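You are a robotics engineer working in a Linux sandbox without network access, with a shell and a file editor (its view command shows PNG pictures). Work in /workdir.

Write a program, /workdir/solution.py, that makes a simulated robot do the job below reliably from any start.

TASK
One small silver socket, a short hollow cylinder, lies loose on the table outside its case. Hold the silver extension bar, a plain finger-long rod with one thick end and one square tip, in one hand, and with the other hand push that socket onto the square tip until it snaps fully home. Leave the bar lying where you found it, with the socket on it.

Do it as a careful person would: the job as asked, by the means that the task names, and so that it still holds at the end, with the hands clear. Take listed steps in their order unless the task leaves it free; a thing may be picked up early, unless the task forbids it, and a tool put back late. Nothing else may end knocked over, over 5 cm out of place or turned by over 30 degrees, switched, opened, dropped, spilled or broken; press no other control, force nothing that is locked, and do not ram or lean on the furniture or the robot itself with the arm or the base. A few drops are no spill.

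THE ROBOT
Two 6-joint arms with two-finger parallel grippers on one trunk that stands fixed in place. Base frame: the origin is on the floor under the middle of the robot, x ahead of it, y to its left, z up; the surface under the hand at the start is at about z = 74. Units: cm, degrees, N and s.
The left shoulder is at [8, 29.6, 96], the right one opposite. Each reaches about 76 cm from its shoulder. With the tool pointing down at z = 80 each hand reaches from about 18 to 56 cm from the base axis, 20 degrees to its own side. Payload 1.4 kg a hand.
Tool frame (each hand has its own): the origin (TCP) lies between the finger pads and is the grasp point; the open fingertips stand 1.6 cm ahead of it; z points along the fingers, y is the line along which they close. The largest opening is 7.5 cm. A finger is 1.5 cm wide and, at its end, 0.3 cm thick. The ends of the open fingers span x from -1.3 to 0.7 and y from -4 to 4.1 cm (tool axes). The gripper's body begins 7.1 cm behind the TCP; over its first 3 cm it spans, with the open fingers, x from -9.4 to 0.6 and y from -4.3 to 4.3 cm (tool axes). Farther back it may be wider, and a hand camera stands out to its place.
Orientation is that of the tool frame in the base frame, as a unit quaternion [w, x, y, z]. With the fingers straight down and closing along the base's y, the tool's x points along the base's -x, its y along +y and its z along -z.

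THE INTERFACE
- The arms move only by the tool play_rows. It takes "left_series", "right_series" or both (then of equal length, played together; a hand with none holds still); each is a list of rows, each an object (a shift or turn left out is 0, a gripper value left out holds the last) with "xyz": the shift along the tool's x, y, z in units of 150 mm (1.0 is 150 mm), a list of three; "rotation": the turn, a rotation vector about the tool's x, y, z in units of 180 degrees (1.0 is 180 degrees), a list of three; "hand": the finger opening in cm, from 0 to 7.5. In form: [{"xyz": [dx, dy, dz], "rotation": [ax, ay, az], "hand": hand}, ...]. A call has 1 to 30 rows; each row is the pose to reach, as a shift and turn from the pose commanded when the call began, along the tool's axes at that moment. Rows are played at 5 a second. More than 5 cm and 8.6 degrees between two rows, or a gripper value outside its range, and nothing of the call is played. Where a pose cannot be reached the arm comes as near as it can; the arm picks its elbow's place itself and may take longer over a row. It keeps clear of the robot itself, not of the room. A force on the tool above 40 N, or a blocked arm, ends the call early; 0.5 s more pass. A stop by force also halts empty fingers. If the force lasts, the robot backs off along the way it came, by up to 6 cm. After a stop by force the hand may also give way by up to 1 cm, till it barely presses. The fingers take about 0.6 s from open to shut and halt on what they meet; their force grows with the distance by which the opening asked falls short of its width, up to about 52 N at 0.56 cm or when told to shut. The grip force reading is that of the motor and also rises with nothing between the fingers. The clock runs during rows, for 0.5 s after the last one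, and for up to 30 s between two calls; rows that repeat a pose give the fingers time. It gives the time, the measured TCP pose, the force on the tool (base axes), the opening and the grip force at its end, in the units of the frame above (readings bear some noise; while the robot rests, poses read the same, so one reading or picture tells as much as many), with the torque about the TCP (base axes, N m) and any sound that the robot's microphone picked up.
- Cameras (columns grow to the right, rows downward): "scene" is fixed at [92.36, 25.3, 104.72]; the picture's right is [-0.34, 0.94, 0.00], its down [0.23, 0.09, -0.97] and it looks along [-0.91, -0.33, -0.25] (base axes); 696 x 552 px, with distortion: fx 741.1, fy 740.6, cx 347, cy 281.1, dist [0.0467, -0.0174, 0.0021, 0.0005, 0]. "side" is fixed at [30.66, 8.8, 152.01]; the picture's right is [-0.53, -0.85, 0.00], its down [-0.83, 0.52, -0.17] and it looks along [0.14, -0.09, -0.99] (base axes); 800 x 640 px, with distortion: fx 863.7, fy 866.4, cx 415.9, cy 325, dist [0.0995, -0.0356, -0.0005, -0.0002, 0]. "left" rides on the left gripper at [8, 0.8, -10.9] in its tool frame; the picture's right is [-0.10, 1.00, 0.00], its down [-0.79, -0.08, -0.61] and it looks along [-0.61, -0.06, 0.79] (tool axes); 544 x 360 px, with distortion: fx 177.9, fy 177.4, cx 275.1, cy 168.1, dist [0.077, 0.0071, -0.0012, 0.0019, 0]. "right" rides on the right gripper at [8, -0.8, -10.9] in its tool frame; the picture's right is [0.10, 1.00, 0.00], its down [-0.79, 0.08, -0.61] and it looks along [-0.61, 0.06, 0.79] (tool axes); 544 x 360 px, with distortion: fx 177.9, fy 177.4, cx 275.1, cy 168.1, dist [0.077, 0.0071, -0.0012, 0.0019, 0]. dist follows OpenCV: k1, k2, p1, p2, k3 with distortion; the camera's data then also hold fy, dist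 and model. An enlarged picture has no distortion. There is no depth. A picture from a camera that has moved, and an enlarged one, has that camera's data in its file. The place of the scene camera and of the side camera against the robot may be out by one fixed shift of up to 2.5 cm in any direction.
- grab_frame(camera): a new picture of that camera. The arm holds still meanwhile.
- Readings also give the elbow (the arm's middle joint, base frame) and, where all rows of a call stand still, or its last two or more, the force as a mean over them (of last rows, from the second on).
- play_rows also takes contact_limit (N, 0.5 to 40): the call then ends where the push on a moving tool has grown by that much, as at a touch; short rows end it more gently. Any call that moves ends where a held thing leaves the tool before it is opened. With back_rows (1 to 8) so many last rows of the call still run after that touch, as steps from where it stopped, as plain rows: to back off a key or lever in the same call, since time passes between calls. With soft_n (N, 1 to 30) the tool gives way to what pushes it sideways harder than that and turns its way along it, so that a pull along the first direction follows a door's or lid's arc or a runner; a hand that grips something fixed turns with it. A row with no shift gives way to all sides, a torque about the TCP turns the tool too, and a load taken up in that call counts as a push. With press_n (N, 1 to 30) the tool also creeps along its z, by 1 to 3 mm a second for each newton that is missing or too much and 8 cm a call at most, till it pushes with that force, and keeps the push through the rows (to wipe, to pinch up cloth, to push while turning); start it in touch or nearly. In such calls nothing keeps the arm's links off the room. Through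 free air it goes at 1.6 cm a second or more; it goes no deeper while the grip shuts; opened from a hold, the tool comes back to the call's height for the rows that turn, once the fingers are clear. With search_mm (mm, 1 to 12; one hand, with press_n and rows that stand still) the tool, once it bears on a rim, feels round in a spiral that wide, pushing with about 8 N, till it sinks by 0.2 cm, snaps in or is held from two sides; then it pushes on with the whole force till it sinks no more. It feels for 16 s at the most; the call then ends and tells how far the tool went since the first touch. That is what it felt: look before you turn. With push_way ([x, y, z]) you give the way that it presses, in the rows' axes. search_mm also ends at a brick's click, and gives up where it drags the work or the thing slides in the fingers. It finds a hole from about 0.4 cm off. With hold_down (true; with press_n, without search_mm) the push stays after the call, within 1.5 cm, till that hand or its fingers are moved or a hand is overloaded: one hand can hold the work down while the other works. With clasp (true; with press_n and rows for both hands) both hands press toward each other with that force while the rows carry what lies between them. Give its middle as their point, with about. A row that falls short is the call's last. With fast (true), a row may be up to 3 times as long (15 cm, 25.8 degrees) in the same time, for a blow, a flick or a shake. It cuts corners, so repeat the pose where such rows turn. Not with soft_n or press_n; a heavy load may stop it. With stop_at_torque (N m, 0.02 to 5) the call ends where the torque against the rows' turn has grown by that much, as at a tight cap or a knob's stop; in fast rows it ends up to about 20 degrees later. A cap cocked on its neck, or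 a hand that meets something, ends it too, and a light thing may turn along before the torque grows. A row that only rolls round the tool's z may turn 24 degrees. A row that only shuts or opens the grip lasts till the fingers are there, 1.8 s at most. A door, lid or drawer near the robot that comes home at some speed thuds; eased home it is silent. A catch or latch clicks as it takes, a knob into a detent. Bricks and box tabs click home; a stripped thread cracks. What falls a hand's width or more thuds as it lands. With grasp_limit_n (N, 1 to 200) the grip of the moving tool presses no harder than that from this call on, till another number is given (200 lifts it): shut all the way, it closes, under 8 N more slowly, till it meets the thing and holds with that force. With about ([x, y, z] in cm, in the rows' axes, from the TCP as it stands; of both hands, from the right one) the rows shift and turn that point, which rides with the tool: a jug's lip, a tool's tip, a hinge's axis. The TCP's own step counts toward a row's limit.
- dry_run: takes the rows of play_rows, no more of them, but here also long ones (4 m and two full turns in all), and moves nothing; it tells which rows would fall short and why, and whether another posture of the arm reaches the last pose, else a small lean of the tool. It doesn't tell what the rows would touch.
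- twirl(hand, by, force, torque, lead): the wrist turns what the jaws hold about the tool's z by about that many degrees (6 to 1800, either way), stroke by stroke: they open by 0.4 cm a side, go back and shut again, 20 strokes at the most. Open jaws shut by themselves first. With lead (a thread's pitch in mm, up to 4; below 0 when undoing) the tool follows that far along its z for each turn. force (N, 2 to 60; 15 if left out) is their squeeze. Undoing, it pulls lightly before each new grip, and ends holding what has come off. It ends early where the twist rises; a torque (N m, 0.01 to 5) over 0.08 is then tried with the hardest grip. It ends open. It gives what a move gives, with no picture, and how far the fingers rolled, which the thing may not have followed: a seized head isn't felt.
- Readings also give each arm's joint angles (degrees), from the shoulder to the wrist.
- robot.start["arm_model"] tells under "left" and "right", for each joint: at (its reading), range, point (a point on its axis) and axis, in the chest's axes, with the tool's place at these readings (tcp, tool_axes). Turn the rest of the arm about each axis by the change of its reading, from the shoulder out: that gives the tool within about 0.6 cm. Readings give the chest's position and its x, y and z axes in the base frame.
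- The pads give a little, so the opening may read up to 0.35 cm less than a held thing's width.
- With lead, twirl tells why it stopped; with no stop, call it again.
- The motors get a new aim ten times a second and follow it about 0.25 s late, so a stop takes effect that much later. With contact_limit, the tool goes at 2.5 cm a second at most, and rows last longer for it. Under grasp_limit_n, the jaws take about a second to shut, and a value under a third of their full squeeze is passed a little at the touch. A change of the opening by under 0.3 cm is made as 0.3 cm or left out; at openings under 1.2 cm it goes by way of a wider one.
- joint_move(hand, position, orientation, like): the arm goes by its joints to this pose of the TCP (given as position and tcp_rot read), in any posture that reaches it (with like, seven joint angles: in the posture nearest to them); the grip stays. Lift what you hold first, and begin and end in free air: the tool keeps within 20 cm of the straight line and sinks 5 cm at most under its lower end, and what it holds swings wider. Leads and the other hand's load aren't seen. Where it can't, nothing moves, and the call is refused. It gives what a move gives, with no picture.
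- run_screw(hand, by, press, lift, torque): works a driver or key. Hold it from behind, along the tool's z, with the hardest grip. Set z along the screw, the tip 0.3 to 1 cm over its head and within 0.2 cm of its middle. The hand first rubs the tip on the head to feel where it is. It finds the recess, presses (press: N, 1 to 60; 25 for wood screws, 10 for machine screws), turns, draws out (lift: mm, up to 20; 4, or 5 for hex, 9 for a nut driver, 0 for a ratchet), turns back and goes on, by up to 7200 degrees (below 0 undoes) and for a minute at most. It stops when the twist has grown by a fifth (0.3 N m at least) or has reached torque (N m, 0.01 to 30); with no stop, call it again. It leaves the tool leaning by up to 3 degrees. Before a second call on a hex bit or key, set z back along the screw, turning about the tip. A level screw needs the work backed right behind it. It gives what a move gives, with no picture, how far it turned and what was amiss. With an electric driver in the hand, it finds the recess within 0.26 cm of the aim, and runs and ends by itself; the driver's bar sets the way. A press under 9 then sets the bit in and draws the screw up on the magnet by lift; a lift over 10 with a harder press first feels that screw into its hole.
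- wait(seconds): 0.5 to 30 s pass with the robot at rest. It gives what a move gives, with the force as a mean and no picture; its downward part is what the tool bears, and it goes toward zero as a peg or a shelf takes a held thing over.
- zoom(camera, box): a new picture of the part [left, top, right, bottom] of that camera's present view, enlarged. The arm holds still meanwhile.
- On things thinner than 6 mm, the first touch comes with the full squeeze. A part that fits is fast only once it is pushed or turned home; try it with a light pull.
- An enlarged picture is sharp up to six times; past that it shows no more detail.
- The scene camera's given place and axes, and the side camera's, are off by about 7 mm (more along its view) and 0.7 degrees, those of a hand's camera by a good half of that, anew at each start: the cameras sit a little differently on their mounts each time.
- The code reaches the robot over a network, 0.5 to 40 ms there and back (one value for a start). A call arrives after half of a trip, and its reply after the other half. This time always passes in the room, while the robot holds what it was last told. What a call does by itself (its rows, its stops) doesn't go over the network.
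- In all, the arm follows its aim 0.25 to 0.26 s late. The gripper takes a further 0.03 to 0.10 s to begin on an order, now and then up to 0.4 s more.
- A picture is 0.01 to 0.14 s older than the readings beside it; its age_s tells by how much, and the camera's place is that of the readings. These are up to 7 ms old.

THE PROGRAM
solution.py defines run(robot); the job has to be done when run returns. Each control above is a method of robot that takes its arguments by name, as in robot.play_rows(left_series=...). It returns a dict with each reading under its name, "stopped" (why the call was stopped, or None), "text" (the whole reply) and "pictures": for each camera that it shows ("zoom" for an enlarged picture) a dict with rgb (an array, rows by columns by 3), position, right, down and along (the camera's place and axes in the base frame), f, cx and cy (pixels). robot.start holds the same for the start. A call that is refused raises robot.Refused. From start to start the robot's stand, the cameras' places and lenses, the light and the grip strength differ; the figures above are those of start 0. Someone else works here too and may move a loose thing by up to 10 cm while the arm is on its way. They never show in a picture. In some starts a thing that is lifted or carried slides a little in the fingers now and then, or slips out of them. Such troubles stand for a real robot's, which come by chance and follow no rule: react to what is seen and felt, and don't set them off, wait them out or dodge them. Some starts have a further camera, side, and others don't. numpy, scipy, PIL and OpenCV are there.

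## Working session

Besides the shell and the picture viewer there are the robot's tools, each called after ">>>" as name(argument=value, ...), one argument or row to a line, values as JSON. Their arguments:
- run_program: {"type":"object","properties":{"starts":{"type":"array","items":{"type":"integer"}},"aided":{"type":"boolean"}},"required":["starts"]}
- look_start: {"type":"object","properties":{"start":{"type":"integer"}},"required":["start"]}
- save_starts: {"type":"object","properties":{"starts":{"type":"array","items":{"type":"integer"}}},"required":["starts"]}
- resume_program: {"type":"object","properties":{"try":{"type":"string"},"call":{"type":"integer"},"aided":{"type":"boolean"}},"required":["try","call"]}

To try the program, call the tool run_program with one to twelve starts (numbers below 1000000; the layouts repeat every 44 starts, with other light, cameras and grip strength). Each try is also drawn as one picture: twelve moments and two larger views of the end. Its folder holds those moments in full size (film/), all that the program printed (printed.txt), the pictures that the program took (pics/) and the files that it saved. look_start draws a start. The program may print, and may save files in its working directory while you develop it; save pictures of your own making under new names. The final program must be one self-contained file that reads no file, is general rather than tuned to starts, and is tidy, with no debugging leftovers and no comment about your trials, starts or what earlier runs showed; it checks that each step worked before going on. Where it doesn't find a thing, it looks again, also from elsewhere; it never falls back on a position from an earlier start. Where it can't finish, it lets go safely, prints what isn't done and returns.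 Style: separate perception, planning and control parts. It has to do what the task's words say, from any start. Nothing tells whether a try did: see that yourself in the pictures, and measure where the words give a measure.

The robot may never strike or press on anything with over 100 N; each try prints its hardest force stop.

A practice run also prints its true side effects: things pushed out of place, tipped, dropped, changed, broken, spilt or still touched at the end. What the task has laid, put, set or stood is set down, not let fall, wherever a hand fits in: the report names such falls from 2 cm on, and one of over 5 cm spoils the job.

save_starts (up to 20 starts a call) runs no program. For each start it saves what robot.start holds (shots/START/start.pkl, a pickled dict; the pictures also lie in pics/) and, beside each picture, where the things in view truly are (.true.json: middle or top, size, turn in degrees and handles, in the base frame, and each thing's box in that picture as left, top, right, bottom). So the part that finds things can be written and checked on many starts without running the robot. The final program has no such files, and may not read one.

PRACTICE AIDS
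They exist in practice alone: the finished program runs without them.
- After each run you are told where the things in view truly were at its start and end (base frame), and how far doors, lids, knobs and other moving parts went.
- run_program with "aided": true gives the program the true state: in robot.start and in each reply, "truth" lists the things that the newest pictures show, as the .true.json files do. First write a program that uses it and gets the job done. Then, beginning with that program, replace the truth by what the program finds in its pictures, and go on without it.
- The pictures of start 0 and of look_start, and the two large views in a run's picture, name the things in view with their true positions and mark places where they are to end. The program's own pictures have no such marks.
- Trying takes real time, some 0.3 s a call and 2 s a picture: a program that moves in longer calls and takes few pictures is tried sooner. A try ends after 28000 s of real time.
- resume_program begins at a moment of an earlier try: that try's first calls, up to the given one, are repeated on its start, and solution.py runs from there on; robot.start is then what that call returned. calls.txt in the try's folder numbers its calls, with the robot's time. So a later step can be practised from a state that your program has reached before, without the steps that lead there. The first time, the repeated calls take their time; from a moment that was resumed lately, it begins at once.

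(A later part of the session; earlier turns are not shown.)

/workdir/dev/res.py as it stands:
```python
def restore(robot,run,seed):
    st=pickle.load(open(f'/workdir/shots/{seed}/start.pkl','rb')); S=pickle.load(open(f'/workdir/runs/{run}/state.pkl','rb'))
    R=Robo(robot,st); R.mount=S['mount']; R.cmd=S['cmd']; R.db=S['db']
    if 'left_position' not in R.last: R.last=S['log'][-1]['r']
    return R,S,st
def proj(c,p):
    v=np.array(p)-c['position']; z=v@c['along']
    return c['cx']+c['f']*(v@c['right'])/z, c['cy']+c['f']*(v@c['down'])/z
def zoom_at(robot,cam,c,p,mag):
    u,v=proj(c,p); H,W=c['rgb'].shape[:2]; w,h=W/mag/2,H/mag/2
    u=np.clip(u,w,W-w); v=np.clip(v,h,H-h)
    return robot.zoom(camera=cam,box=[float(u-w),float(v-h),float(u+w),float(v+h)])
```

```bash
cd /workdir && cat src/b_shapes.py src/c_fit.py
```

```text
# ======================================================================================
# Perception: the shapes that are looked for
# ======================================================================================

Edges = namedtuple("Edges", "points tangents weights")


def circle_edge(radius, z, weight, count=32):
    angle = np.arange(count) * 2 * np.pi / count
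    cos, sin = np.cos(angle), np.sin(angle)
    return Edges(np.c_[radius * cos, radius * sin, np.full(count, z)], np.c_[-sin, cos, 0 * cos],
                 np.full(count, weight))


def line_edge(start, end, weight, count):
    start, end = np.array(start, float), np.array(end, float)
    share = (np.arange(count)[:, None] + 0.5) / count
    return Edges(start + share * (end - start), np.tile(unit(end - start), (count, 1)), np.full(count, weight))


def corners(half_width, z, sides):
    angle = (np.arange(sides) + 0.5) * 2 * np.pi / sides
    radius = np.broadcast_to(half_width, 2) / np.cos(np.pi / sides)
    return np.c_[radius[0] * np.cos(angle), radius[1] * np.sin(angle), np.full(sides, z)]


def polygon_edges(half_width, z, sides, weight):
    points = corners(half_width, z, sides)
    return [line_edge(points[i - 1], points[i], weight, 24 // sides) for i in range(sides)]


def joined(edges):
    return Edges(*(np.concatenate(column) for column in zip(*edges)))


class Part:
    """A turned part: its profile (z, radius), its sharp edges and perhaps a square tip."""

    RAY_STEPS = np.r_[0.06, 0.1, np.arange(0.2, 3, 0.12), np.arange(3, 20, 0.3)][:, None]

    def __init__(self, name, profile, edges, period, tip=None):
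        self.name, self.profile, self.tip = name, np.array(profile, float), tip
        self.period = period  # roll after which the rear end looks the same
        self.radius = self.profile[0, 1]
        self.length = tip[2] if tip else self.profile[-1, 0]
        if tip:
            half, start, end = tip
            edges = edges + polygon_edges(half, end, 4, 1.3) + polygon_edges(half, start, 4, 0.6)
            edges += [line_edge(a, b, 1.0, 5) for a, b in zip(corners(half, start, 4), corners(half, end, 4))]
        self.sharp = joined(edges)

    def rolls(self, period=None):
        """Rolls to try where the roll is not known."""
        return np.arange(0, (period or self.period) - 1e-6, 15 * DEGREE)

    def contains(self, points, margin=-0.025):
        z, radius = points[..., 2], np.hypot(points[..., 0], points[..., 1])
        inside = (z > -margin) & (z < self.profile[-1, 0] + margin) & (radius < np.interp(z, *self.profile.T) + margin)
        if self.tip:
            half, start, end = self.tip
            inside |= (z > start) & (z < end + margin) & (np.abs(points[..., :2]).max(-1) < half + margin)
        return inside

    def silhouette(self, eye):
        bearing, distance = np.arctan2(eye[1], eye[0]), np.hypot(eye[0], eye[1])
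        for (z0, r0), (z1, r1) in zip(self.profile[:-1], self.profile[1:]):
            grazing = (r0 + (r1 - r0) / (z1 - z0) * (eye[2] - z0)) / distance
            if abs(grazing) < 1 and z1 - z0 > 0.12:
                for angle in bearing + np.arccos(grazing) * np.array([1, -1]):
                    cos, sin = np.cos(angle), np.sin(angle)
                    yield line_edge([r0 * cos, r0 * sin, z0], [r1 * cos, r1 * sin, z1], 0.6,
                                    max(1, int((z1 - z0) / 0.2)))

    def edges(self, eye, hides=None):
        """The edges that show from the eye; `hides` tells which points lie inside other things."""
        points, tangents, weights = joined([self.sharp, *self.silhouette(eye)])
        rays = unit(eye - points)
        way = points[:, None] + rays[:, None] * self.RAY_STEPS
        free = ~(self.contains(way) | (hides(way) if hides else False)).any(1)
        weights = weights * np.linalg.norm(np.cross(tangents, rays), axis=1) ** 0.5
        return Edges(points[free], tangents[free], weights[free])


class Fingers:
    """The two fingers in the tool frame."""

    def __init__(self, opening):
        self.half = opening / 2

    def contains(self, points, margin=0.04):
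        x, y, back = points[..., 0], np.abs(points[..., 1]) - self.half, 1.6 - points[..., 2]
        thickness = 0.3 + 0.195 * back + 0.25 * np.maximum(back - 2.8, 0)
        return ((back > -margin) & (x < 0.57 + margin) & (x > -0.52 - 0.91 * back - margin)
                & (y > -margin) & (y < thickness + margin))

    def edges(self, eye, hides=None):
        lines = [([0.57, 0.36, 1.3], [0.57, 0.83, -1.1], 14), ([-0.7, 0, 1.4], [-2.25, 0, -0.3], 12),
                 ([0.3, 0, 1.6], [-0.45, 0, 1.6], 4), ([0.52, 0.08, 1.55], [0.52, 0.22, 1.55], 3)]
        outward = np.array([0, self.half, 0])
        return joined([line_edge((start + outward) * [1, side, 1], (end + outward) * [1, side, 1], 1.0, count)
                       for start, end, count in lines for side in (1, -1)])


BAR_PROFILE = [(0, 0.83), (1.77, 0.83), (2.15, 0.605), (6.38, 0.605), (6.47, 0.485)]
BAR_EDGES = [circle_edge(0.81, 0, 1.0), circle_edge(0.83, 1.29, 0.7), *polygon_edges((0.475, 0.52), 0, 4, 1.3)]
BAR = Part("bar", BAR_PROFILE, BAR_EDGES, np.pi, tip=(0.47, 6.47, 7.5))
SOCKET = Part("socket", [(0, 0.805), (1.33, 0.805), (1.43, 0.815), (2.5, 0.815)],
              [circle_edge(0.775, 0, 1.0), circle_edge(0.76, 1.38, 0.7), circle_edge(0.79, 2.5, 1.0),
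               *polygon_edges(0.54, 0, 6, 1.3), *polygon_edges((0.468, 0.515), 2.5, 4, 1.3)], np.pi / 3)
SEATED_GAP = -1.0  # from the end of the tip to the socket's face, when the socket is home
FITTED_BAR = Part("bar with its socket", BAR_PROFILE + [(6.5, 0.815), (9.0, 0.805)],
                  BAR_EDGES + [circle_edge(0.79, 6.5, 1.0), circle_edge(0.8, 7.62, 0.7), circle_edge(0.775, 9.0, 1.0)],
                  np.pi)


# ======================================================================================
# Perception: fitting a shape to the edges in a picture
# ======================================================================================

Fit = namedtuple("Fit", "pose score information")


class Picture:
    """An undistorted picture, as a field of edge directions that does not depend on the light."""

    def __init__(self, data):
        self.rgb, self.focal, self.centre = data["rgb"], data["f"], np.array([data["cx"], data["cy"]])
        image = 16 * np.sqrt(cv2.GaussianBlur(self.rgb.astype(np.float32), (0, 0), 1.0) + 10)
        dx, dy = cv2.Sobel(image, -1, 1, 0, scale=1 / 8), cv2.Sobel(image, -1, 0, 1, scale=1 / 8)
        cos, sin = (dx * dx - dy * dy).mean(2), (2 * dx * dy).mean(2)
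        energy = np.hypot(cos, sin) + 1e-9
        cos, sin, slope = cos / energy, sin / energy, np.sqrt(energy)
        noise = max(0.8, 3 * np.percentile(slope, 30))
        weight = slope / (noise + 0.6 * slope + 0.9 * cv2.GaussianBlur(slope, (0, 0), 3))
        field = weight[..., None] * np.dstack([cos, sin, cos * cos - sin * sin, 2 * cos * sin])
        self.fields = {0: field.astype(np.float32)}

    def field(self, blur):
        if blur not in self.fields:
            self.fields[blur] = cv2.GaussianBlur(self.fields[0], (0, 0), blur) * np.float32(np.hypot(1, blur / 2))
        return self.fields[blur]

    def pixels(self, points):
        return points[..., :2] / points[..., 2:] * self.focal + self.centre

    def project(self, edges, poses):
        """Edge points in the camera frame, their pixels and their normals in the picture."""
        axes = np.swapaxes(poses[:, :3, :3], 1, 2)
        points, tangents = edges.points @ axes + poses[:, None, :3, 3], edges.tangents @ axes
        run = unit(tangents[..., :2] - points[..., :2] / points[..., 2:] * tangents[..., 2:] + 1e-12)
        return points, self.pixels(points), run[..., ::-1] * [-1, 1]

    def strength(self, pixels, normals, blur):
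        """How clearly an edge with this normal runs through each pixel."""
        cos, sin = normals[..., 0] ** 2 - normals[..., 1] ** 2, 2 * normals[..., 0] * normals[..., 1]
        places = pixels.reshape(-1, *pixels.shape[-2:]).astype(np.float32)
        found = cv2.remap(self.field(blur), places, None, cv2.INTER_LINEAR).reshape(pixels.shape[:-1] + (4,))
        return (0.6 * (found[..., 0] * cos + found[..., 1] * sin)
                + 0.4 * (found[..., 2] * (cos * cos - sin * sin) + found[..., 3] * 2 * cos * sin))

    def scores(self, edges, poses, blur=0):
        _, pixels, normals = self.project(edges, poses)
        return self.strength(pixels, normals, blur) @ edges.weights / max(edges.weights.sum(), 25.0)


class Search:
    """Finds a shape near an expected pose (camera frame), within a covariance about the pivot."""

    CHAINS = 24

    def __init__(self, picture, shape, expected, covariance, pivot=0.0, hides=None):
        self.picture, self.shape, self.expected, self.pivot = picture, shape, expected, pivot
        self.covariance, self.prior = covariance, np.linalg.inv(covariance + 1e-10 * np.eye(6))
        self.hides = hides  # for points in the camera frame

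    def edges(self, pose):
        hides = self.hides and (lambda points: self.hides(transform(pose, points), pose))
        return self.shape.edges(inverse(pose)[:3, 3], hides)

    def merit(self, edges, poses, blur):
        steps = steps_from(self.expected, self.pivot, poses)
        return self.picture.scores(edges, poses, blur) - 0.004 * ((steps @ self.prior) * steps).sum(1)

    def best(self, edges, poses, blur, count):
        return poses[np.argsort(-self.merit(edges, poses, blur))[:count]]

    def climb(self, edges, poses, widths):
        """Gauss-Newton steps that pull each edge point onto the picture's edge within a width."""
        offsets = np.linspace(-2, 2, 9)[:, None]
        for width in widths:
            points, pixels, normals = self.picture.project(edges, poses)
            across = pixels[:, None] + width * offsets[..., None] * normals[:, None]
            pull = self.picture.strength(across, normals[:, None], 0 if width < 2.5 else 1.5 if width < 5 else 4)
            pull = np.maximum(pull, 0) ** 3 * np.exp(-offsets ** 2 / 2)
            total = pull.sum(1) + 1e-9
            miss = width * (pull * offsets).sum(1) / total
            depth = points[..., 2:]
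            slope = np.concatenate([normals, -(normals * points[..., :2]).sum(-1, keepdims=True) / depth], -1)
            slope *= self.picture.focal / depth
            jacobian = np.concatenate([slope, np.cross(points - on_axis(poses, self.pivot)[:, None], slope)], -1)
            trust = edges.weights * total / (total + 0.15) / (2 * width) ** 2
            weighted = np.swapaxes(jacobian * trust[..., None], 1, 2)
            information = weighted @ jacobian
            away = steps_from(self.expected, self.pivot, poses)
            steps = np.linalg.solve(information + self.prior, 1.5 * weighted @ miss[..., None] - self.prior @ away[..., None])
            poses = nudged(poses, self.pivot, steps[..., 0])
        return poses, information

    def scan(self):
        """Rough poses: a grid across the line of sight, then random depths and tilts."""
        edges = self.edges(self.expected)
        if len(edges.points) < 8:
            return []
        place = on_axis(self.expected, self.pivot)
        ray = unit(place)
        sideways = unit(np.cross([0, 1, 0], ray))
        plane = np.array([sideways, np.cross(ray, sideways)])
        pitch = 4 * place[2] / self.picture.focal
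        reach = 2.5 * np.sqrt(np.diag(plane @ self.covariance[:3, :3] @ plane.T))
        nx, ny = np.minimum(reach / pitch, 40).astype(int) + 1
        grid = np.mgrid[-nx:nx + 1, -ny:ny + 1].reshape(2, -1).T * pitch @ plane
        poses = self.best(edges, shifted(self.expected, grid), 4, 12)
        steps = RANDOM.multivariate_normal(np.zeros(6), self.covariance, 600)
        jitter = RANDOM.normal(0, min(pitch / 2, reach.min() / 2.5), (600, 2)) @ plane
        steps[:, :3] = np.outer(steps[:, :3] @ ray, ray) + jitter
        steps[:12] = 0
        poses = self.best(edges, nudged(poses[np.arange(600) % len(poses)], self.pivot, steps), 4, self.CHAINS)
        return self.best(edges, self.climb(edges, poses, (6, 6, 4, 4, 3, 3, 2, 2))[0], 1.5, 2)

    def polish(self, pose):
        edges = self.edges(pose)
        if len(edges.points) < 8:
            return Fit(pose, 0.0, np.zeros((6, 6)))
        scatter = np.linalg.inv(self.climb(edges, pose[None], (2,))[1][0] / 40 + self.prior)
        steps = RANDOM.multivariate_normal(np.zeros(6), (scatter + scatter.T) / 2, self.CHAINS)
        steps[0] = 0
        poses, information = self.climb(edges, nudged(pose, self.pivot, steps), (2.4, 2.4, 2, 2, 1.5, 1.5, 1.2, 1.2, 1.2))
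        merits = self.merit(edges, poses, 0)
        best = merits.argmax()
        return Fit(poses[best], float(merits[best]), information[best])


def fit_shape(picture, shape, expected, covariance, pivot=0.0, hides=None, rolls=(0.0,)):
    """The best fit over the given rolls, and the roll that it started from."""
    rough = []
    for roll in rolls:
        search = Search(picture, shape, expected @ screw(roll), covariance, pivot, hides)
        rough += [(search.merit(search.edges(pose), pose[None], 1.5)[0], roll, search, pose) for pose in search.scan()]
    fits = [(search.polish(pose), roll) for _, roll, search, pose in sorted(rough, key=lambda r: -r[0])[:4]]
    return max(fits, key=lambda f: f[0].score, default=(Fit(expected, 0.0, np.zeros((6, 6))), 0.0))
```

```bash
cd /workdir && cat dev/base.py dev/kin.py dev/ctl.py dev/mk.sh dev/lib.py
```

```text
class Rig:
    def __init__(s,robot):
        s.robot=robot; s.last=robot.start; s.log=[]
        s.arm={h:Arm(robot.start,h) for h in ('left','right')} if 'arm_model' in robot.start else None
        s.cmd={h:s.pose(h) for h in ('left','right')}
    def pose(s,h):
        w,x,y,z=s.last[h+'_tcp_rot']
        return T(Rot.from_quat([x,y,z,w]).as_matrix(),s.last[h+'_position'])
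    def q(s,h):
        return np.radians(np.array(s.last[h+'_joint angles'])[s.arm[h].idx])
    def note(s,r,tag=None):
        s.last=r
        s.log.append(dict(tag=tag,cmd={h:s.cmd[h].copy() for h in s.cmd},r={k:v for k,v in r.items() if k not in('pictures','truth')}))
        return r
    def jmove(s,h,G,tag=None):
        x,y,z,w=Rot.from_matrix(G[:3,:3]).as_quat()
        r=s.robot.joint_move(hand=h,position=[float(v) for v in G[:3,3]],orientation=[float(v) for v in (w,x,y,z)])
        s.cmd[h]=G.copy()
        return s.note(r,tag)
    def play(s,paths,hand=None,tag=None,**kw):
        args={}
        for h,P in paths.items():
            inv=np.linalg.inv(s.cmd[h]); rows=[]
            for G in P:
                D=inv@G
                row={'xyz':(D[:3,3]/15).tolist(),'rotation':(Rot.from_matrix(D[:3,:3]).as_rotvec()/np.pi).tolist()}
                if hand and h in hand: row['hand']=float(hand[h])
                rows.append(row)
            args[h+'_series']=rows
        r=s.robot.play_rows(**args,**kw)
        for h,P in paths.items(): s.cmd[h]=P[-1].copy()
        if r['stopped']:
            s.last=r
            for h in paths: s.cmd[h]=s.pose(h)
        return s.note(r,tag)
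    def go(s,goals,hand=None,step=3.,deg=7.,hold=1,tag=None,**kw):
        n=1
        for h,G in goals.items():
            D=np.linalg.inv(s.cmd[h])@G
            n=max(n,int(np.ceil(max(np.linalg.norm(D[:3,3])/step,np.degrees(Rot.from_matrix(D[:3,:3]).magnitude())/deg))))
        paths={}
        for h,G in goals.items():
            A=s.cmd[h]; v=Rot.from_matrix(A[:3,:3].T@G[:3,:3]).as_rotvec()
            paths[h]=[T(A[:3,:3]@rot(v*k/n),A[:3,3]+(G[:3,3]-A[:3,3])*k/n) for k in range(1,n+1)]+[G]*hold
        for i in range(0,n+hold,30):
            r=s.play({h:P[i:i+30] for h,P in paths.items()},hand,tag,**kw)
            if r['stopped']: print('STOP',r['stopped']); break
        return r
import numpy as np, pickle
from scipy.spatial.transform import Rotation as Rot
def rot(v): return Rot.from_rotvec(v).as_matrix()
def unit(v): v=np.asarray(v,float); return v/np.linalg.norm(v)
def T(R=np.eye(3),p=(0,0,0)):
    M=np.eye(4); M[:3,:3]=R; M[:3,3]=p; return M
def axrot(a,t):
    K=np.array([[0,-a[2],a[1]],[a[2],0,-a[0]],[-a[1],a[0],0]])
    return np.eye(3)+np.sin(t)*K+(1-np.cos(t))*K@K
class Arm:
    def __init__(s,start,hand):
        m=start['arm_model'][hand]
        s.idx=[i for i,a in enumerate(m['axis']) if np.linalg.norm(a)>0.5]
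        C=T(np.array(start['chest axes']).T,start['chest position'])
        s.at=np.radians([m['at'][i] for i in s.idx])
        s.rng=np.radians([m['range'][i] for i in s.idx])
        s.pt=[C[:3,:3]@m['point'][i]+C[:3,3] for i in s.idx]
        s.ax=[unit(C[:3,:3]@m['axis'][i]) for i in s.idx]
        u,_,vt=np.linalg.svd(np.array(m['tool_axes']).T)
        s.tool=C@T(u@vt,m['tcp'])
    def fk(s,q,full=False):
        M=np.eye(4); P=[];A=[]
        for p,a,d in zip(s.pt,s.ax,q-s.at):
            P.append(M[:3,:3]@p+M[:3,3]);A.append(M[:3,:3]@a)
            R=axrot(a,d); M=M@T(R,p-R@p)
        M=M@s.tool
        return (M,np.array(P),np.array(A)) if full else M
    def jac(s,q):
        M,P,A=s.fk(q,True)
        return M,np.vstack([np.cross(A,M[:3,3]-P).T,A.T])
    def ik(s,G,q=None,n=60):
        q=s.at.copy() if q is None else q.copy()
        W=np.array([1,1,1,20,20,20.])
        for _ in range(n):
            M,J=s.jac(q)
            e=np.r_[G[:3,3]-M[:3,3],Rot.from_matrix(G[:3,:3]@M[:3,:3].T).as_rotvec()]*W
            if np.linalg.norm(e)<0.01: break
            J=J*W[:,None]
            d=np.linalg.solve(J.T@J+1.0*np.eye(6),J.T@e)
            d*=min(1,0.4/np.abs(d).max())
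            q=np.clip(q+d,s.rng[:,0],s.rng[:,1])
        return q,np.linalg.norm(e)
    def margin(s,q): return np.degrees(np.minimum(q-s.rng[:,0],s.rng[:,1]-q).min())
def grasp_R(d,tilt,side,roll=0):
    """d horizontal object direction; side=+1: d on tool +x side; tilt>0 fingers lean along d"""
    d=unit(d); dn=np.array([0,0,-1.])
    dn=rot(d*np.radians(roll))@dn
    t=np.radians(tilt)
    z=np.cos(t)*dn+np.sin(t)*d
    x=side*(np.cos(t)*d-np.sin(t)*dn)
    return np.c_[x,np.cross(z,x),z]
HANDS=('left','right')
def inv(M): return T(M[:3,:3].T,-M[:3,:3].T@M[:3,3])
def rvec(R): return Rot.from_matrix(R).as_rotvec()
def at(M,p): return np.asarray(p,float)@M[:3,:3].T+M[:3,3]
def up(G,h): return T(G[:3,:3],G[:3,3]+[0,0,h])
class Fingers:
    length=0.
    def __init__(s,width): s.w=width/2
    def outline(s,eye,blockers=()):
        E=[]
        for sg in (1,-1):
            E+=[line([.57,sg*(s.w+.36),1.3],[.57,sg*(s.w+.83),-1.1],14),line([-.7,sg*s.w,1.4],[-2.25,sg*s.w,-.3],12),
                line([.3,sg*s.w,1.6],[-.45,sg*s.w,1.6],4),line([.52,sg*(s.w+.08),1.55],[.52,sg*(s.w+.22),1.55],3)]
        P=np.vstack([e[0] for e in E]); n=len(P)
        return P,np.vstack([e[1] for e in E]),np.ones(n),np.zeros(n,bool),np.zeros(n)
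    def inside(s,P,m=0.04):
        x,y,z=P[...,0],np.abs(P[...,1]),P[...,2]; back=1.6-z
        thick=.3+.195*back+.25*np.maximum(back-2.8,0)
        return (back>-m)&(x<.57+m)&(x>-.52-.91*back-m)&(y>s.w-m)&(y<s.w+thick+m)
class Robo(Rig):
    def __init__(s,robot,start=None):
        start=start or robot.start
        s.robot=robot; s.last=robot.start; s.log=[]
        s.arm={h:Arm(start,h) for h in HANDS}
        s.lens={h:{k:v for k,v in start['pictures'][h].items()} for h in HANDS}
        s.cmd={h:s.pose(h) for h in HANDS} if start is robot.start else None
        s.mount={h:inv(s.pose(h))@View(start['pictures'][h]).pose for h in HANDS} if start is robot.start else None
        s.db={h:np.radians([[.2,.8,.3,.4,.4,.4]]*2)*[[-1],[1]] for h in HANDS}
    def joints(s,h):
        A=s.arm[h]; q=s.q(h); M,J=A.jac(q); G=s.pose(h)
        e=np.r_[G[:3,3]-M[:3,3],rvec(G[:3,:3]@M[:3,:3].T),np.zeros(6)]; W=1/np.r_[[.012]*3,[.0008]*3,[.0006]*6]
        return q+np.linalg.lstsq(np.vstack([J,np.eye(6)])*W[:,None],e*W,rcond=None)[0]
    def now(s,h): return s.arm[h].fk(s.joints(h))
    def step(s,h,G,poi,lever):
        A=s.arm[h]; q=s.joints(h); M,J=A.jac(q); p=at(M,poi)
        e=np.r_[at(G,poi)-p,rvec(G[:3,:3]@M[:3,:3].T)]
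        J[:3]+=np.cross(J[3:].T,p-M[:3,3]).T
        W=np.r_[1,1,1,[lever]*3]
        dq=np.linalg.lstsq(np.vstack([J*W[:,None],.05*np.eye(6)]),np.r_[e*W,np.zeros(6)],rcond=None)[0]
        if abs(dq[1])<np.radians(.6):
            k=[0,2,3,4,5]; dq[1]=0
            dq[k]=np.linalg.lstsq(np.vstack([J[:,k]*W[:,None],.05*np.eye(5)]),np.r_[e*W,np.zeros(5)],rcond=None)[0]
        return q,dq,np.linalg.norm(e[:3]),np.degrees(np.linalg.norm(e[3:]))
    def settle(s,goals,poi=None,tol=.04,deg=1.,tries=8,lever=2.,verbose=False):
        hist=[]
        for it in range(tries+1):
            aim={};plan={};errs=[]
            for h,G in goals.items():
                q,dq,ep,er=s.step(h,G,np.zeros(3) if poi is None else poi[h],lever); errs+=[round(float(ep),2),round(float(er),1)]
                if ep<tol and er<deg: continue
                move=np.abs(dq)>np.radians([.025,.025,.03,.05,.06,.12])
                qc=q+np.where(move,dq+s.db[h][(dq>0).astype(int),np.arange(6)],s.db[h].mean(0))
                aim[h]=s.arm[h].fk(qc); plan[h]=(q,dq,qc,move)
            hist.append(errs)
            if not aim or it==tries: break
            s.go(aim,hold=1,step=1.5,tag='settle')
            for h,(q,dq,qc,move) in plan.items():
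                q2=s.joints(h)
                for j in np.where(move)[0]:
                    k=int(dq[j]>0); moved=(q2[j]-q[j])*np.sign(dq[j])>np.radians(.06)
                    new=qc[j]-q2[j] if moved else s.db[h][k,j]+np.sign(dq[j])*np.radians(.15)
                    s.db[h][k,j]+=0.5*(new-s.db[h][k,j])
        if verbose: print('settle',hist)
        return not aim
    def reach(s,goals,hand=None,**kw):
        r=s.go(goals,hand=hand,hold=1)
        return s.settle(goals,**kw)
    def look(s,h,pts,margin=1.,most=6.):
        """zoom on points given in the tool frame"""
        L=s.lens[h]; P=at(inv(s.mount[h]),pts)
        K=np.array([[L['f'],0,L['cx']],[0,L['fy'],L['cy']],[0,0,1]])
        uv=cv2.projectPoints(P,np.zeros(3),np.zeros(3),K,np.asarray(L['dist'],float))[0][:,0]
        m=(margin*L['f']/P[:,2])[:,None]; lo=(uv-m).min(0); hi=(uv+m).max(0)
        size=np.array(L['rgb'].shape[1::-1],float); half=size/2*np.clip(((hi-lo)/size).max(),1/most,1)
        c=np.clip((lo+hi)/2,half,size-half)
        r=s.robot.zoom(camera=h,box=[float(v) for v in np.r_[c-half,c+half]])
        v=View(r['pictures']['zoom'],s.mount[h].copy()); v.truth=r.get('truth'); return v
    def grip(s,h,w,rows=4,**kw):
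        return s.play({h:[s.cmd[h]]*rows},hand={h:w},**kw)
def scan(view,part,X,radius,blockers=None,sig=4,pivot=None):
    P,Tn,w,sq,_=part.outline(np.linalg.inv(X)[:3,3],blockers(X) if blockers else ())
    st=sig*X[2,3]/view.f; n=int(radius/st)+1
    D=np.zeros(((2*n+1)**2,6)); D[:,:2]=np.mgrid[-n:n+1,-n:n+1].reshape(2,-1).T*st
    R,p=vary(X,np.array([0,0,part.length/2 if pivot is None else pivot]),D); sc=response(view,sig,*place(R,p,D[:,5],P,Tn,sq))@w/w.sum()
    i=sc.argmax(); return T(R[i],p[i]),sc[i]
def locate(view,part,X,radius,depth,tilt,rolls=(0,),blockers=None,pivot=None,keep=3):
    C=[scan(view,part,X@T(rot([0,0,r])),radius,blockers,pivot=pivot) for r in rolls]; C.sort(key=lambda c:-c[1])
    C=(C*keep)[:keep]
    F=[fit(view,part,c[0],[.05,.05,depth,tilt,tilt,.08],pivot,blockers,sigs=(4,4,2.5,2.5,1.5,1.5,.8,.8,0,0,0)) for c in C]
    return max(F,key=lambda f:f[1])
NPIC=[0]
def show(name,v,items):
    im=None
    for part,X,b in items: im=draw(v,part,X,im,blockers=b)
    NPIC[0]+=1; cv2.imwrite(f'o{NPIC[0]:02d}_{name}.png',im)
def calibrate(R,h):
    F=Fingers(R.last[h+'_width']); v=R.look(h,[[0,F.w,1.6],[0,-F.w,1.6],[0,0,-1.5]],1.3)
    X0=inv(R.mount[h]); best=[]
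    for dz in (-.5,0,.5):
        X=X0.copy(); X[:3,3]+=dz*unit(X[:3,3]); X,_=scan(v,F,X,.9)
        best.append(fit(v,F,X,[.05,.05,.25,0,0,0],sigs=(4,2.5,2.5,1.5,.8,.8,0,0)))
    X,sc=max(best,key=lambda b:b[1]); print(h,'calib',(inv(X)[:3,3]-R.mount[h][:3,3]).round(2),round(sc,2)); R.mount[h]=inv(X); show('cal',v,[(F,X,None)])
def finger_block(F,cam):
    """cam: camera pose in the tool frame of the fingers"""
    return lambda X:[lambda Q,M=cam@X:F.inside(at(M,Q))]
def hold_pose(part,tilt,clear=.12):
    t=np.radians(tilt); d=np.array([-np.cos(t),0,np.sin(t)]); dn=np.array([np.sin(t),0,np.cos(t)])
    return T(np.c_[np.cross([0,1,0],d),[0,1,0],d],np.array([.55,0,1.57])-dn*(part.profile[0,1]-clear)-d*.55)
def grasp_for(W,part,tilt):
    d=W[:3,2]; y=unit(np.cross([0,0,-1],-d)); 
    return T(np.c_[np.cross(y,d),y,d],W[:3,3])@inv(hold_pose(part,tilt))
def pick(R,h,part,W,tilt):
    sym=np.pi/2 if part.name=='bar' else np.pi/3
    R.go({h:up(grasp_for(W,part,tilt),9)},hand={h:7.5},hold=2); calibrate(R,h)
    for k,(z,w) in enumerate(((3.5,4.),(1.2,3.4),(.3,3.),(0,3.))):
        G=up(grasp_for(W,part,tilt),z)
        R.reach({h:G},hand={h:w},tol=.06 if k>1 else .15,deg=1.5,verbose=True)
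        H=R.now(h); X=inv(H)@W
        v=R.look(h,at(X,[[0,0,0],[0,0,part.length]]),2.4 if k==0 else 1.5); b=finger_block(Fingers(R.last[h+'_width']),v.pose)
        Xc,sc=locate(v,part,inv(v.pose)@X,*((1.6,.5,.05,np.arange(6)*sym/6) if k==0 else (.4,.15,.02,(0,))),blockers=b)
        W=H@v.pose@Xc; show(part.name,v,[(part,Xc,b)])
        print(part.name,z,round(sc,2),W[:3,3].round(2),W[:3,2].round(3),np.degrees(np.arctan2(W[2,0],W[2,1])).round(1))
    X=inv(H)@W; print('before',(inv(hold_pose(part,tilt))@X).round(3)[:3].T.tolist())
    R.grip(h,0,6); print('width',R.last[h+'_width'],R.last[h+'_gripper_force'])
    R.go({h:up(R.cmd[h],4)},step=1.5,hold=2)
    v=R.look(h,at(X,[[0,0,0],[0,0,part.length]]),1.5); b=finger_block(Fingers(R.last[h+'_width']),v.pose)
    Xc,sc=locate(v,part,inv(v.pose)@X,.4,.15,.04,np.arange(-2,3)*.15,blockers=b); show(part.name+'held',v,[(part,Xc,b)])
    X=v.pose@Xc; print('after',round(sc,2),(inv(hold_pose(part,tilt))@X).round(3)[:3].T.tolist())
    return X,W
cd /workdir/dev; cat kin.py base.py fit.py ctl.py fit2.py res.py pair.py batch.py "$@" > ../solution.py
import os
for _f in ('kin','base','fit','ctl','fit2','res','pair','batch'): exec(open(f'/workdir/dev/{_f}.py').read())
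```

```bash
cd /workdir && cat dev/batch.py dev/pair.py dev/e10.py dev/e11.py dev/e12.py dev/e4.py dev/e6.py; cat dev/m.py
```

```text
def brot(a,t):
    K=np.cross(np.eye(3),a); return np.eye(3)+np.sin(t)[:,None,None]*K+(1-np.cos(t))[:,None,None]*(K@K)
def bjac(A,Q):
    N=len(Q); R=np.tile(np.eye(3),(N,1,1)); t=np.zeros((N,3)); P=[];X=[]
    for j,(p,a) in enumerate(zip(A.pt,A.ax)):
        P.append(R@p+t); X.append(R@a); R=R@brot(a,Q[:,j]-A.at[j]); t=P[-1]-R@p
    M=np.tile(np.eye(4),(N,1,1)); M[:,:3,:3]=R; M[:,:3,3]=t; M=M@A.tool; P=np.stack(P,1); X=np.stack(X,1)
    return M,np.concatenate([np.cross(X,M[:,None,:3,3]-P),X],2).transpose(0,2,1),P
def bik(A,G,q0=None,n=25):
    Q=np.tile(np.radians([0,30,100,20,90,0]),(len(G),1)) if q0 is None else np.broadcast_to(q0,(len(G),6)).copy()
    if q0 is None: Q[:,0]=np.arctan2(G[:,1,3]-A.pt[0][1],G[:,0,3]-A.pt[0][0])
    W=np.array([1,1,1,20,20,20.])
    for _ in range(n):
        M,J,P=bjac(A,Q); e=np.c_[G[:,:3,3]-M[:,:3,3],Rot.from_matrix(G[:,:3,:3]@M[:,:3,:3].transpose(0,2,1)).as_rotvec()]*W
        J=J*W[:,None]; Jt=J.transpose(0,2,1); d=np.linalg.solve(Jt@J+np.eye(6),Jt@e[...,None])[...,0]
        d*=np.minimum(1,.5/(np.abs(d).max(1,keepdims=True)+1e-9)); Q=np.clip(Q+d,A.rng[:,0],A.rng[:,1])
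    m=np.degrees(np.minimum(Q-A.rng[:,0],A.rng[:,1]-Q).min(1))
    return Q,m-5*np.linalg.norm(e,axis=1),J,P
def mate_tools(V,phi,gap,held):
    N=len(V); M=np.tile(np.eye(4),(N,1,1)); M[:,:3,3]=V[:,:3]
    M[:,:3,:3]=Rot.from_euler('ZXY',V[:,3:],degrees=True).as_matrix()@np.array([[0,1,0],[0,0,-1],[-1,0,0.]])
    def level(X): return X@T(rot([0,0,-np.arctan2(X[1,0],X[1,1])]))
    L=M@T(rot([0,0,-np.radians(phi)/2]),[0,0,-7.5-gap/2])@inv(level(held['left'])); Rr=M@T(rot([0,0,np.radians(phi)/2]),[0,0,gap/2])@FLIP@T(p=[0,0,-2.5])@inv(level(held['right']))
    return {'left':L,'right':Rr}
def plan_mate(A,held,phi,z=79.5):
    mu=np.array([35,np.sign(phi)*8,z,np.sign(phi)*22,0,-7.]); sd=np.array([3,4,0,10,0,12.])
    for it in range(3):
        V=mu+sd*RNG.normal(size=(120,6)); sc=np.full(len(V),99.)
        for gap in (7,-1):
            for h,G in mate_tools(V,phi,gap,held).items():
                Q,m,J,P=bik(A[h],G,n=14); low=np.minimum(P[:,3:,2].min(1)-4,(G@np.array([[8,0,-10.9,1],[.6,5,-7,1],[.6,-5,-7,1]]).T)[:,2].min(1)-2)
                sc=np.minimum(sc,m-5*np.maximum(0,77-low))
        sc-=.7*np.abs(V[:,1]); top=np.argsort(-sc)[:15]; mu=V[top].mean(0); sd=V[top].std(0)*1.2
    return V[top[:1]],sc[top[0]]
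def mate_roll(held):
    t=mate_tools(np.zeros((1,6)),0,0,held); Y=inv(t['left'][0]@held['left'])@t['right'][0]@held['right']@FLIP
    d=-np.degrees(np.arctan2(Y[1,0],Y[0,0]))%90
    return d if d>=45 else d-90
def travel(R,goals,hand=None,step=3.,deg=7.,hold=1):
    Q={}
    for h,G in goals.items():
        q0=R.arm[h].ik(R.cmd[h],R.q(h))[0]; q1,m,_,_=bik(R.arm[h],G[None]); Q[h]=(q0,R.arm[h].ik(G,q1[0])[0])
    n=2
    while True:
        s=np.arange(n+1)/n; s=.5*s+.25*(1-np.cos(np.pi*s)); P={h:bjac(R.arm[h],a+s[:,None]*(b-a))[0] for h,(a,b) in Q.items()}
        if all(np.linalg.norm(np.diff(M[:,:3,3],axis=0),axis=1).max()<step and np.degrees(Rot.from_matrix(M[1:,:3,:3]@M[:-1,:3,:3].transpose(0,2,1)).magnitude()).max()<deg for M in P.values()): break
        n+=1
    P={h:list(M[1:])+[M[-1]]*hold for h,M in P.items()}
    for i in range(0,n+hold,30):
        r=R.play({h:M[i:i+30] for h,M in P.items()},hand,'travel')
        if r['stopped'] or 'reach' in r['text']: print('STOP',r['stopped'],extra(r))
    return r
def extra(r): return [l for l in r['text'].split('\n') if not l.startswith(('left_','right_','clock','chest','right joints allow','left joints allow'))]
def dither(R,aim,amp=1.,cycles=5):
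    """aim: joint vectors"""
    a=np.radians([.5,1.4,.8,.8,.8,.8])*amp; n=4*cycles; k=np.arange(1,n+1); w=np.sin(k*np.pi/2)*(1-.75*k/n)
    return R.play({h:list(bjac(R.arm[h],q+np.r_[w,0][:,None]*a)[0]) for h,q in aim.items()},tag='dither')
def save(R,P,**kw): pickle.dump(dict(mount=R.mount,cmd=R.cmd,db=R.db,held=P.held,skew=P.skew,P=P.P,log=R.log,**kw),open('state.pkl','wb'))
def resume_pair(robot,run,seed):
    np.set_printoptions(precision=2,suppress=True,linewidth=200)
    R,S,st=restore(robot,run,seed); P=Pair(R,{'left':make_bar(),'right':make_sock()},S['held']); P.skew=S['skew']; P.P=S['P']; return R,P,st
def lag(R,h): return np.degrees(R.arm[h].ik(R.cmd[h],R.q(h))[0]-R.joints(h))
def brief(P):
    Y=P.relative({h:P.R.now(h) for h in HANDS}); return f"{Y[:3,3].round(2)} tilt {np.degrees(Y[:2,2]).round(1)} roll {(np.degrees(np.arctan2(Y[1,0],Y[0,0]))+45)%90-45:.1f}"
KP=np.array([80,80,80,10,10,10.])
def contact_jac(R,P,h,q):
    M,J=R.arm[h].jac(q); W=M@P.held[h]; J[:3]+=np.cross(J[3:].T,at(W,[0,0,P.parts[h].length])-M[:3,3]).T; J[:3]/=100
    return J,W
OTHER={'left':'right','right':'left'}
FLIP=T(np.diag([1.,-1,-1]))
def blockdiag(*B):
    import scipy.linalg; return scipy.linalg.block_diag(*B)
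class Pair:
    """held[h]: part pose in tool frame; skew: world correction of the right tool relative to left readings"""
    def __init__(s,R,parts,held):
        s.R=R; s.parts=parts; s.held={h:held[h].copy() for h in HANDS}; s.skew=np.eye(4)
        s.P=blockdiag(*[spread(held[h],.15,.25,2,6) for h in HANDS],np.diag([.8**2]*3+[np.radians(3)**2]*3))
        s.seen=None
    def state(s,x,H):
        held={h:nudge(s.held[h],np.zeros(3),x[None,6*i:6*i+6])[0] for i,h in enumerate(HANDS)}
        c=at(H['right']@s.held['right'],[0,0,s.parts['right'].length])
        return held,nudge(s.skew,c,x[None,12:])[0]
    def world(s,H,x=np.zeros(18)):
        held,skew=s.state(x,H); tool={'left':H['left'],'right':skew@H['right']}
        return tool,{h:tool[h]@held[h] for h in HANDS}
    def sight(s,v,cam,h,H,rolls=(0,),name=None):
        part=s.parts[h]; pv=0. if cam==h else part.length; pivot=np.array([0,0,pv])
        def predict(x):
            tool,W=s.world(H,x); return inv(tool[cam]@v.pose)@W[h]
        X0=predict(np.zeros(18)); J=offset(np.array([predict(1e-4*e) for e in np.eye(18)]),X0,pivot).T/1e-4
        C=J@s.P@J.T+spread(X0,.01,.01,.2,.5,.05)
        tool,W=s.world(H); camW=tool[cam]@v.pose; F={k:Fingers(s.R.last[k+'_width']) for k in HANDS}
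        def block(X):
            own=inv(tool[h])@W[h]; B=[lambda Q:F[h].inside(at(own,Q))]
            if cam!=h:
                B+=[lambda Q,M=v.pose@X:F[cam].inside(at(M,Q),.1),lambda Q,M=inv(W[cam])@camW@X:s.parts[cam].inside(at(M,Q),-.04)]
            return B
        if len(rolls)>1:
            F_=[search(v,part,X0@T(rot([0,0,r])),C,pv,block) for r in rolls]; k=int(np.argmax([f[1] for f in F_])); print('rolls',np.round([f[1] for f in F_],2))
            s.held[h]=s.held[h]@T(rot([0,0,rolls[k]])); X0=X0@T(rot([0,0,rolls[k]])); X,sc,I=F_[k]
        else: X,sc,I=search(v,part,X0,C,pv,block)
        d=offset(X[None],X0,pivot)[0]; Ci=np.linalg.inv(C)
        if sc>.25:
            Cm=np.linalg.inv(I+1e-6*Ci)+spread(X0,.01,.01,.2,.5,.05); post=np.linalg.inv(np.linalg.inv(Cm)+Ci)
            K=s.P@J.T@Ci; s.held,s.skew=s.state(K@d,H); s.P=s.P-K@(C-post)@K.T
        return sc,X,block,d
    def look(s,rolls=(0,),noise=(.1,.3),tag=''):
        R=s.R; H={h:R.now(h) for h in HANDS}; s.P[12:,12:]+=np.diag([noise[0]**2]*3+[np.radians(noise[1])**2]*3)
        for i,h in enumerate(HANDS): s.P[6*i:6*i+6,6*i:6*i+6]+=spread(s.held[h],.02,.02,.3,1)
        tool,W=s.world(H); V={}
        for h in HANDS:
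            o=OTHER[h]; Lo=s.parts[o].length
            V[h]=R.look(h,at(inv(tool[h]),np.vstack([at(W[h],[[0,0,0]]),at(W[o],[[0,0,Lo],[0,0,max(0,Lo-4)]])])),1.15)
        res={}
        for cam,h in (('left','left'),('right','right'),('right','left'),('left','right')):
            res[cam,h]=s.sight(V[cam],cam,h,H,rolls if (cam,h)==('left','right') else (0,))
        tool,W=s.world(H)
        for cam in HANDS: show(tag+cam,V[cam],[(s.parts[h],inv(tool[cam]@V[cam].pose)@W[h],res[cam,h][2]) for h in HANDS])
        print(tag,'scores',[round(r[0],2) for r in res.values()],'rel',s.report(H),'skew',(at(s.skew,W['right'][:3,3])-W['right'][:3,3]).round(2),np.degrees(rvec(s.skew[:3,:3])).round(1))
    def relative(s,H,x=np.zeros(18)):
        _,W=s.world(H,x)
        return inv(W['left']@T(p=[0,0,s.parts['left'].length]))@W['right']@T(p=[0,0,s.parts['right'].length])@FLIP
    def report(s,H=None):
        H=H or {h:s.R.now(h) for h in HANDS}
        Y=s.relative(H); J=np.array([s.relative(H,1e-4*e)[:3,3]-Y[:3,3] for e in np.eye(18)]).T/1e-4
        roll=(np.degrees(np.arctan2(Y[1,0],Y[0,0]))+45)%90-45
        return f"{Y[:3,3].round(2)}+-{np.sqrt(np.diag(J@s.P@J.T)).round(2)} tilt {np.degrees(Y[:2,2]).round(1)} roll {roll:.1f}"
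    def goal(s,gap,side=(0,0),HL=None):
        H={h:s.R.now(h) for h in HANDS}; Y=s.relative(H); k=np.round(np.arctan2(Y[1,0],Y[0,0])/(np.pi/2))
        Wb=(H['left'] if HL is None else HL)@s.held['left']
        return inv(s.skew)@Wb@T(rot([0,0,k*np.pi/2]),[*side,s.parts['left'].length+gap])@FLIP@T(p=[0,0,-s.parts['right'].length])@inv(s.held['right'])
def run(robot):
    R,P,st=resume_pair(robot,'010_start0',0); sc=st['pictures']['scene']
    poi={'right':at(P.held['right'],[0,0,2.5])}
    R.settle({'right':P.goal(.2)},poi=poi,tol=.08,deg=1.5); print(brief(P))
    Wb=R.now('left')@P.held['left']; a=Wb[:3,2]
    q={'left':R.joints('left'),'right':R.arm['right'].ik(P.goal(-.05),R.q('right'))[0]}
    J={h:contact_jac(R,P,h,q[h])[0] for h in HANDS}; bias={'left':np.radians([0,0,0,.5,0,0]),'right':np.zeros(6)}
    def pose(h,f): return R.arm[h].fk(q[h]+bias[h]+J[h][:3].T@(Wb[:3,:3]@f*(1 if h=='left' else -1))/KP)
    R.go({'right':pose('right',[0,0,0])},step=.1); print('touch',brief(P))
    F=2.
    R.go({h:pose(h,[0,0,F]) for h in HANDS},step=.3); print('load',brief(P))
    for k in range(40):
        t=(k+np.arange(1,4)/3)*np.pi/2; r=.3+t*.025
        rr=R.play({h:[pose(h,[x*np.cos(u),x*np.sin(u),F]) for u,x in zip(t,r)] for h in HANDS}); print(k,round(r[-1],2),brief(P),extra(rr))
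        if P.relative({h:R.now(h) for h in HANDS})[2,3]<-.35: break
    zoom_at(robot,'scene',sc,at(Wb,[0,0,7.])-[0,0,1],6)
    P.look(tag='p'); robot.wait(seconds=.5); save(R,P,q=q)
def run(robot):
    R,P,st=resume_pair(robot,'014_start0',0); sc=st['pictures']['scene']; q=pickle.load(open('/workdir/runs/014_start0/state.pkl','rb'))['q']
    Wb=R.arm['left'].fk(q['left'])@P.held['left']
    J={h:contact_jac(R,P,h,q[h])[0] for h in HANDS}; bias={'left':np.radians([0,0,0,.5,0,0]),'right':np.zeros(6)}
    def pose(h,f): return R.arm[h].fk(q[h]+bias[h]+J[h][:3].T@(Wb[:3,:3]@f*(1 if h=='left' else -1))/KP)
    for F in (2,3,4,6,8,10,12,15,18,21):
        r=R.go({h:pose(h,[0,0,F]) for h in HANDS},step=.5,hold=3); print(F,brief(P),np.degrees(R.joints('left')-q['left']),np.degrees(R.joints('right')-q['right']),np.round([Wb[:3,2]@r[h+'_mean force'] for h in HANDS],1),extra(r))
        if F in (4,10,21): zoom_at(robot,'scene',sc,at(Wb,[0,0,7.])-[0,0,1],6)
    R.go({h:R.arm[h].fk(R.joints(h)) for h in HANDS},step=.7,hold=3); print('relaxed',brief(P))
    zoom_at(robot,'scene',sc,at(Wb,[0,0,7.])-[0,0,1],6)
    P.look(tag='p'); robot.wait(seconds=.5); save(R,P,q=q)
def run(robot):
    R,P,st=resume_pair(robot,'014_start0',0); sc=st['pictures']['scene']; q=pickle.load(open('/workdir/runs/014_start0/state.pkl','rb'))['q']
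    Wb=R.arm['left'].fk(q['left'])@P.held['left']
    J={h:contact_jac(R,P,h,q[h])[0] for h in HANDS}; bias={'left':np.radians([0,0,0,.5,0,0]),'right':np.zeros(6)}
    def pose(h,f): return R.arm[h].fk(q[h]+bias[h]+J[h][:3].T@(Wb[:3,:3]@f*(1 if h=='left' else -1))/KP)
    def seq(Fs,pic=False):
        r=R.play({h:[pose(h,[0,0,F]) for F in Fs] for h in HANDS}); print(Fs[-1],max(Fs),len(Fs),brief(P),np.round([Wb[:3,2]@r[h+'_wrist_force'] for h in HANDS],1),[e[:40] for e in extra(r)],r['clock'])
        if pic: zoom_at(robot,'scene',sc,at(Wb,[0,0,7.])-[0,0,1],6)
    seq([4,6,8,10,12,14,16,18,20,18,14,10,6,2,2],True)
    seq([4,6,8,10,12,14,16,18,20,22,24,26,22,18,14,10,6,2,2])
    for F in (-2,-4,-6): seq([F,F,F])
    seq([-4,-2,0,0],True)
    for F in (17,19,22,26): seq([4,8,12,16,(16+F)/2]+[F]*15+[20,16,12,8,4,2,2])
    P.look(tag='p'); robot.wait(seconds=.5); save(R,P,q=q)
def run(robot):
    R,S,st=restore(robot,'007_start0',0); sc=st['pictures']['scene']; bar=make_bar(); sock=make_sock()
    home={'left':T(grasp_R((0,-1,0),32,-1,0),[35,25,98]),'right':T(grasp_R((0,1,0),32,-1,0),[35,-25,98])}
    R.go(home); out=[]
    for h,X,part,P in (('left',S['Xb'],bar,[58,13,96]),('right',S['Xs'],sock,[52,3,95])):
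        P=np.array(P,float); v=unit(sc['position']-P)
        for el,az in ((88,180),(90,135),(55,180),(25,170),(10,140),(115,170),(135,200),(150,120),(60,230)):
            el,az=np.radians([el,az]); H=hold_pose(part,32)
            e=H[:3,:3]@np.array([np.sin(el)*np.cos(az),np.sin(el)*np.sin(az),np.cos(el)])
            if abs((H[:3,:3]@[-1,0,0])[2]-0.85)>.1: e=H[:3,:3]@np.array([-np.sin(el)*np.cos(az),np.sin(el)*np.sin(az),np.cos(el)])
            R0=Rot.align_vectors([v],[e])[0].as_matrix(); c=at(X,[0,0,part.length/2]); best=None
            for a in np.arange(0,6.28,.26):
                Rm=rot(v*a)@R0; G=T(Rm,P-Rm@c); q,err=R.arm[h].ik(G)
                if err<.1 and (best is None or R.arm[h].margin(q)>best[0]): best=(R.arm[h].margin(q),G)
            if best is None or best[0]<3: print('no',h,np.degrees([el,az])); continue
            try: R.jmove(h,best[1])
            except robot.Refused as ex: print('refused',str(ex)[:80]); continue
            robot.wait(seconds=1); W=R.now(h)@X
            pic=zoom_at(robot,'scene',sc,at(W,[0,0,part.length/2])-[0,0,.8],3.2 if part is bar else 6)['pictures']['zoom']; out.append((part.name,pic,W))
        R.jmove(h,home[h])
    pickle.dump(out,open('views.pkl','wb'))
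def save(R,P,**kw): pickle.dump(dict(mount=R.mount,cmd=R.cmd,db=R.db,held=P.held,skew=P.skew,P=P.P,log=R.log,**kw),open('state.pkl','wb'))
def run(robot):
    np.set_printoptions(precision=2,suppress=True,linewidth=200)
    R,S,st=restore(robot,'007_start0',0); bar=make_bar(); sock=make_sock()
    held=pickle.load(open('/workdir/runs/009_start0/state.pkl','rb'))['held']
    P=Pair(R,{'left':bar,'right':sock},held)
    phi=mate_roll(held); V,m=plan_mate(R.arm,held,phi); print('phi',phi,V,m)
    G=R.cmd['right'].copy(); R.go({'right':T(G[:3,:3],G[:3,3]+[0,-8,0])})
    travel(R,{h:G[0] for h,G in mate_tools(V,phi,14,held).items()})
    R.reach({h:G[0] for h,G in mate_tools(V,phi,7,held).items()},tol=.2,deg=2)
    for p in (20,30,40,45,50,60):
        g=mate_tools(V,np.sign(phi)*p,-1.1,held); rows={}
        for h in HANDS:
            D=inv(R.cmd[h])@g[h][0]; rows[h+'_series']=[{'xyz':(D[:3,3]/15).tolist(),'rotation':(rvec(D[:3,:3])/np.pi).tolist()}]
        print(p,robot.dry_run(**rows)['text'][:300])
    P.look(tag='a')
    poi={'right':at(P.held['right'],[0,0,2.5])}
    R.reach({'right':P.goal(5)},poi=poi,tries=2); P.look(tag='g5')
    R.reach({'left':mate_tools(V,phi,0,held)['left'][0]},tries=0); P.look(tag='g1.5')
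    for k in range(8):
        G=P.goal(1.2+.3*(k%2),side=RNG.normal(0,.15,2)); q=R.arm['right'].ik(G,R.q('right'))[0]; R.go({'right':G}); q1=R.joints('right')
        dither(R,{'right':q},*((1,5) if k<4 else (1.4,7))); print(np.degrees(q1-q),np.degrees(R.joints('right')-q))
    P.look(tag='d')
    R.reach({'right':P.goal(.6)},poi=poi,verbose=True); P.look(tag='g.6')
    robot.wait(seconds=.5); save(R,P)
import sys,glob,cv2,numpy as np,os
# usage: m.py cols width files...   (each picture is fitted into a width x 0.66*width cell)
cols=int(sys.argv[1]); w=int(sys.argv[2]); h=int(w*.66); ims=[]
for f in sys.argv[3:]:
    im=cv2.imread(f); k=min(w/im.shape[1],h/im.shape[0]); im=cv2.resize(im,(int(im.shape[1]*k),int(im.shape[0]*k)),interpolation=cv2.INTER_AREA if k<1 else cv2.INTER_CUBIC)
    c=np.zeros((h,w,3),np.uint8); c[:im.shape[0],:im.shape[1]]=im
    p=f.split('/'); cv2.putText(c,' '.join([x for x in p[:-1] if 'start' in x]+[p[-1][:-4]]),(4,14),0,0.45,(0,255,255),1,cv2.LINE_AA); ims.append(c)
while len(ims)%cols: ims.append(ims[0]*0)
cv2.imwrite('/tmp/a.png',np.vstack([np.hstack(ims[i:i+cols]) for i in range(0,len(ims),cols)]))
```

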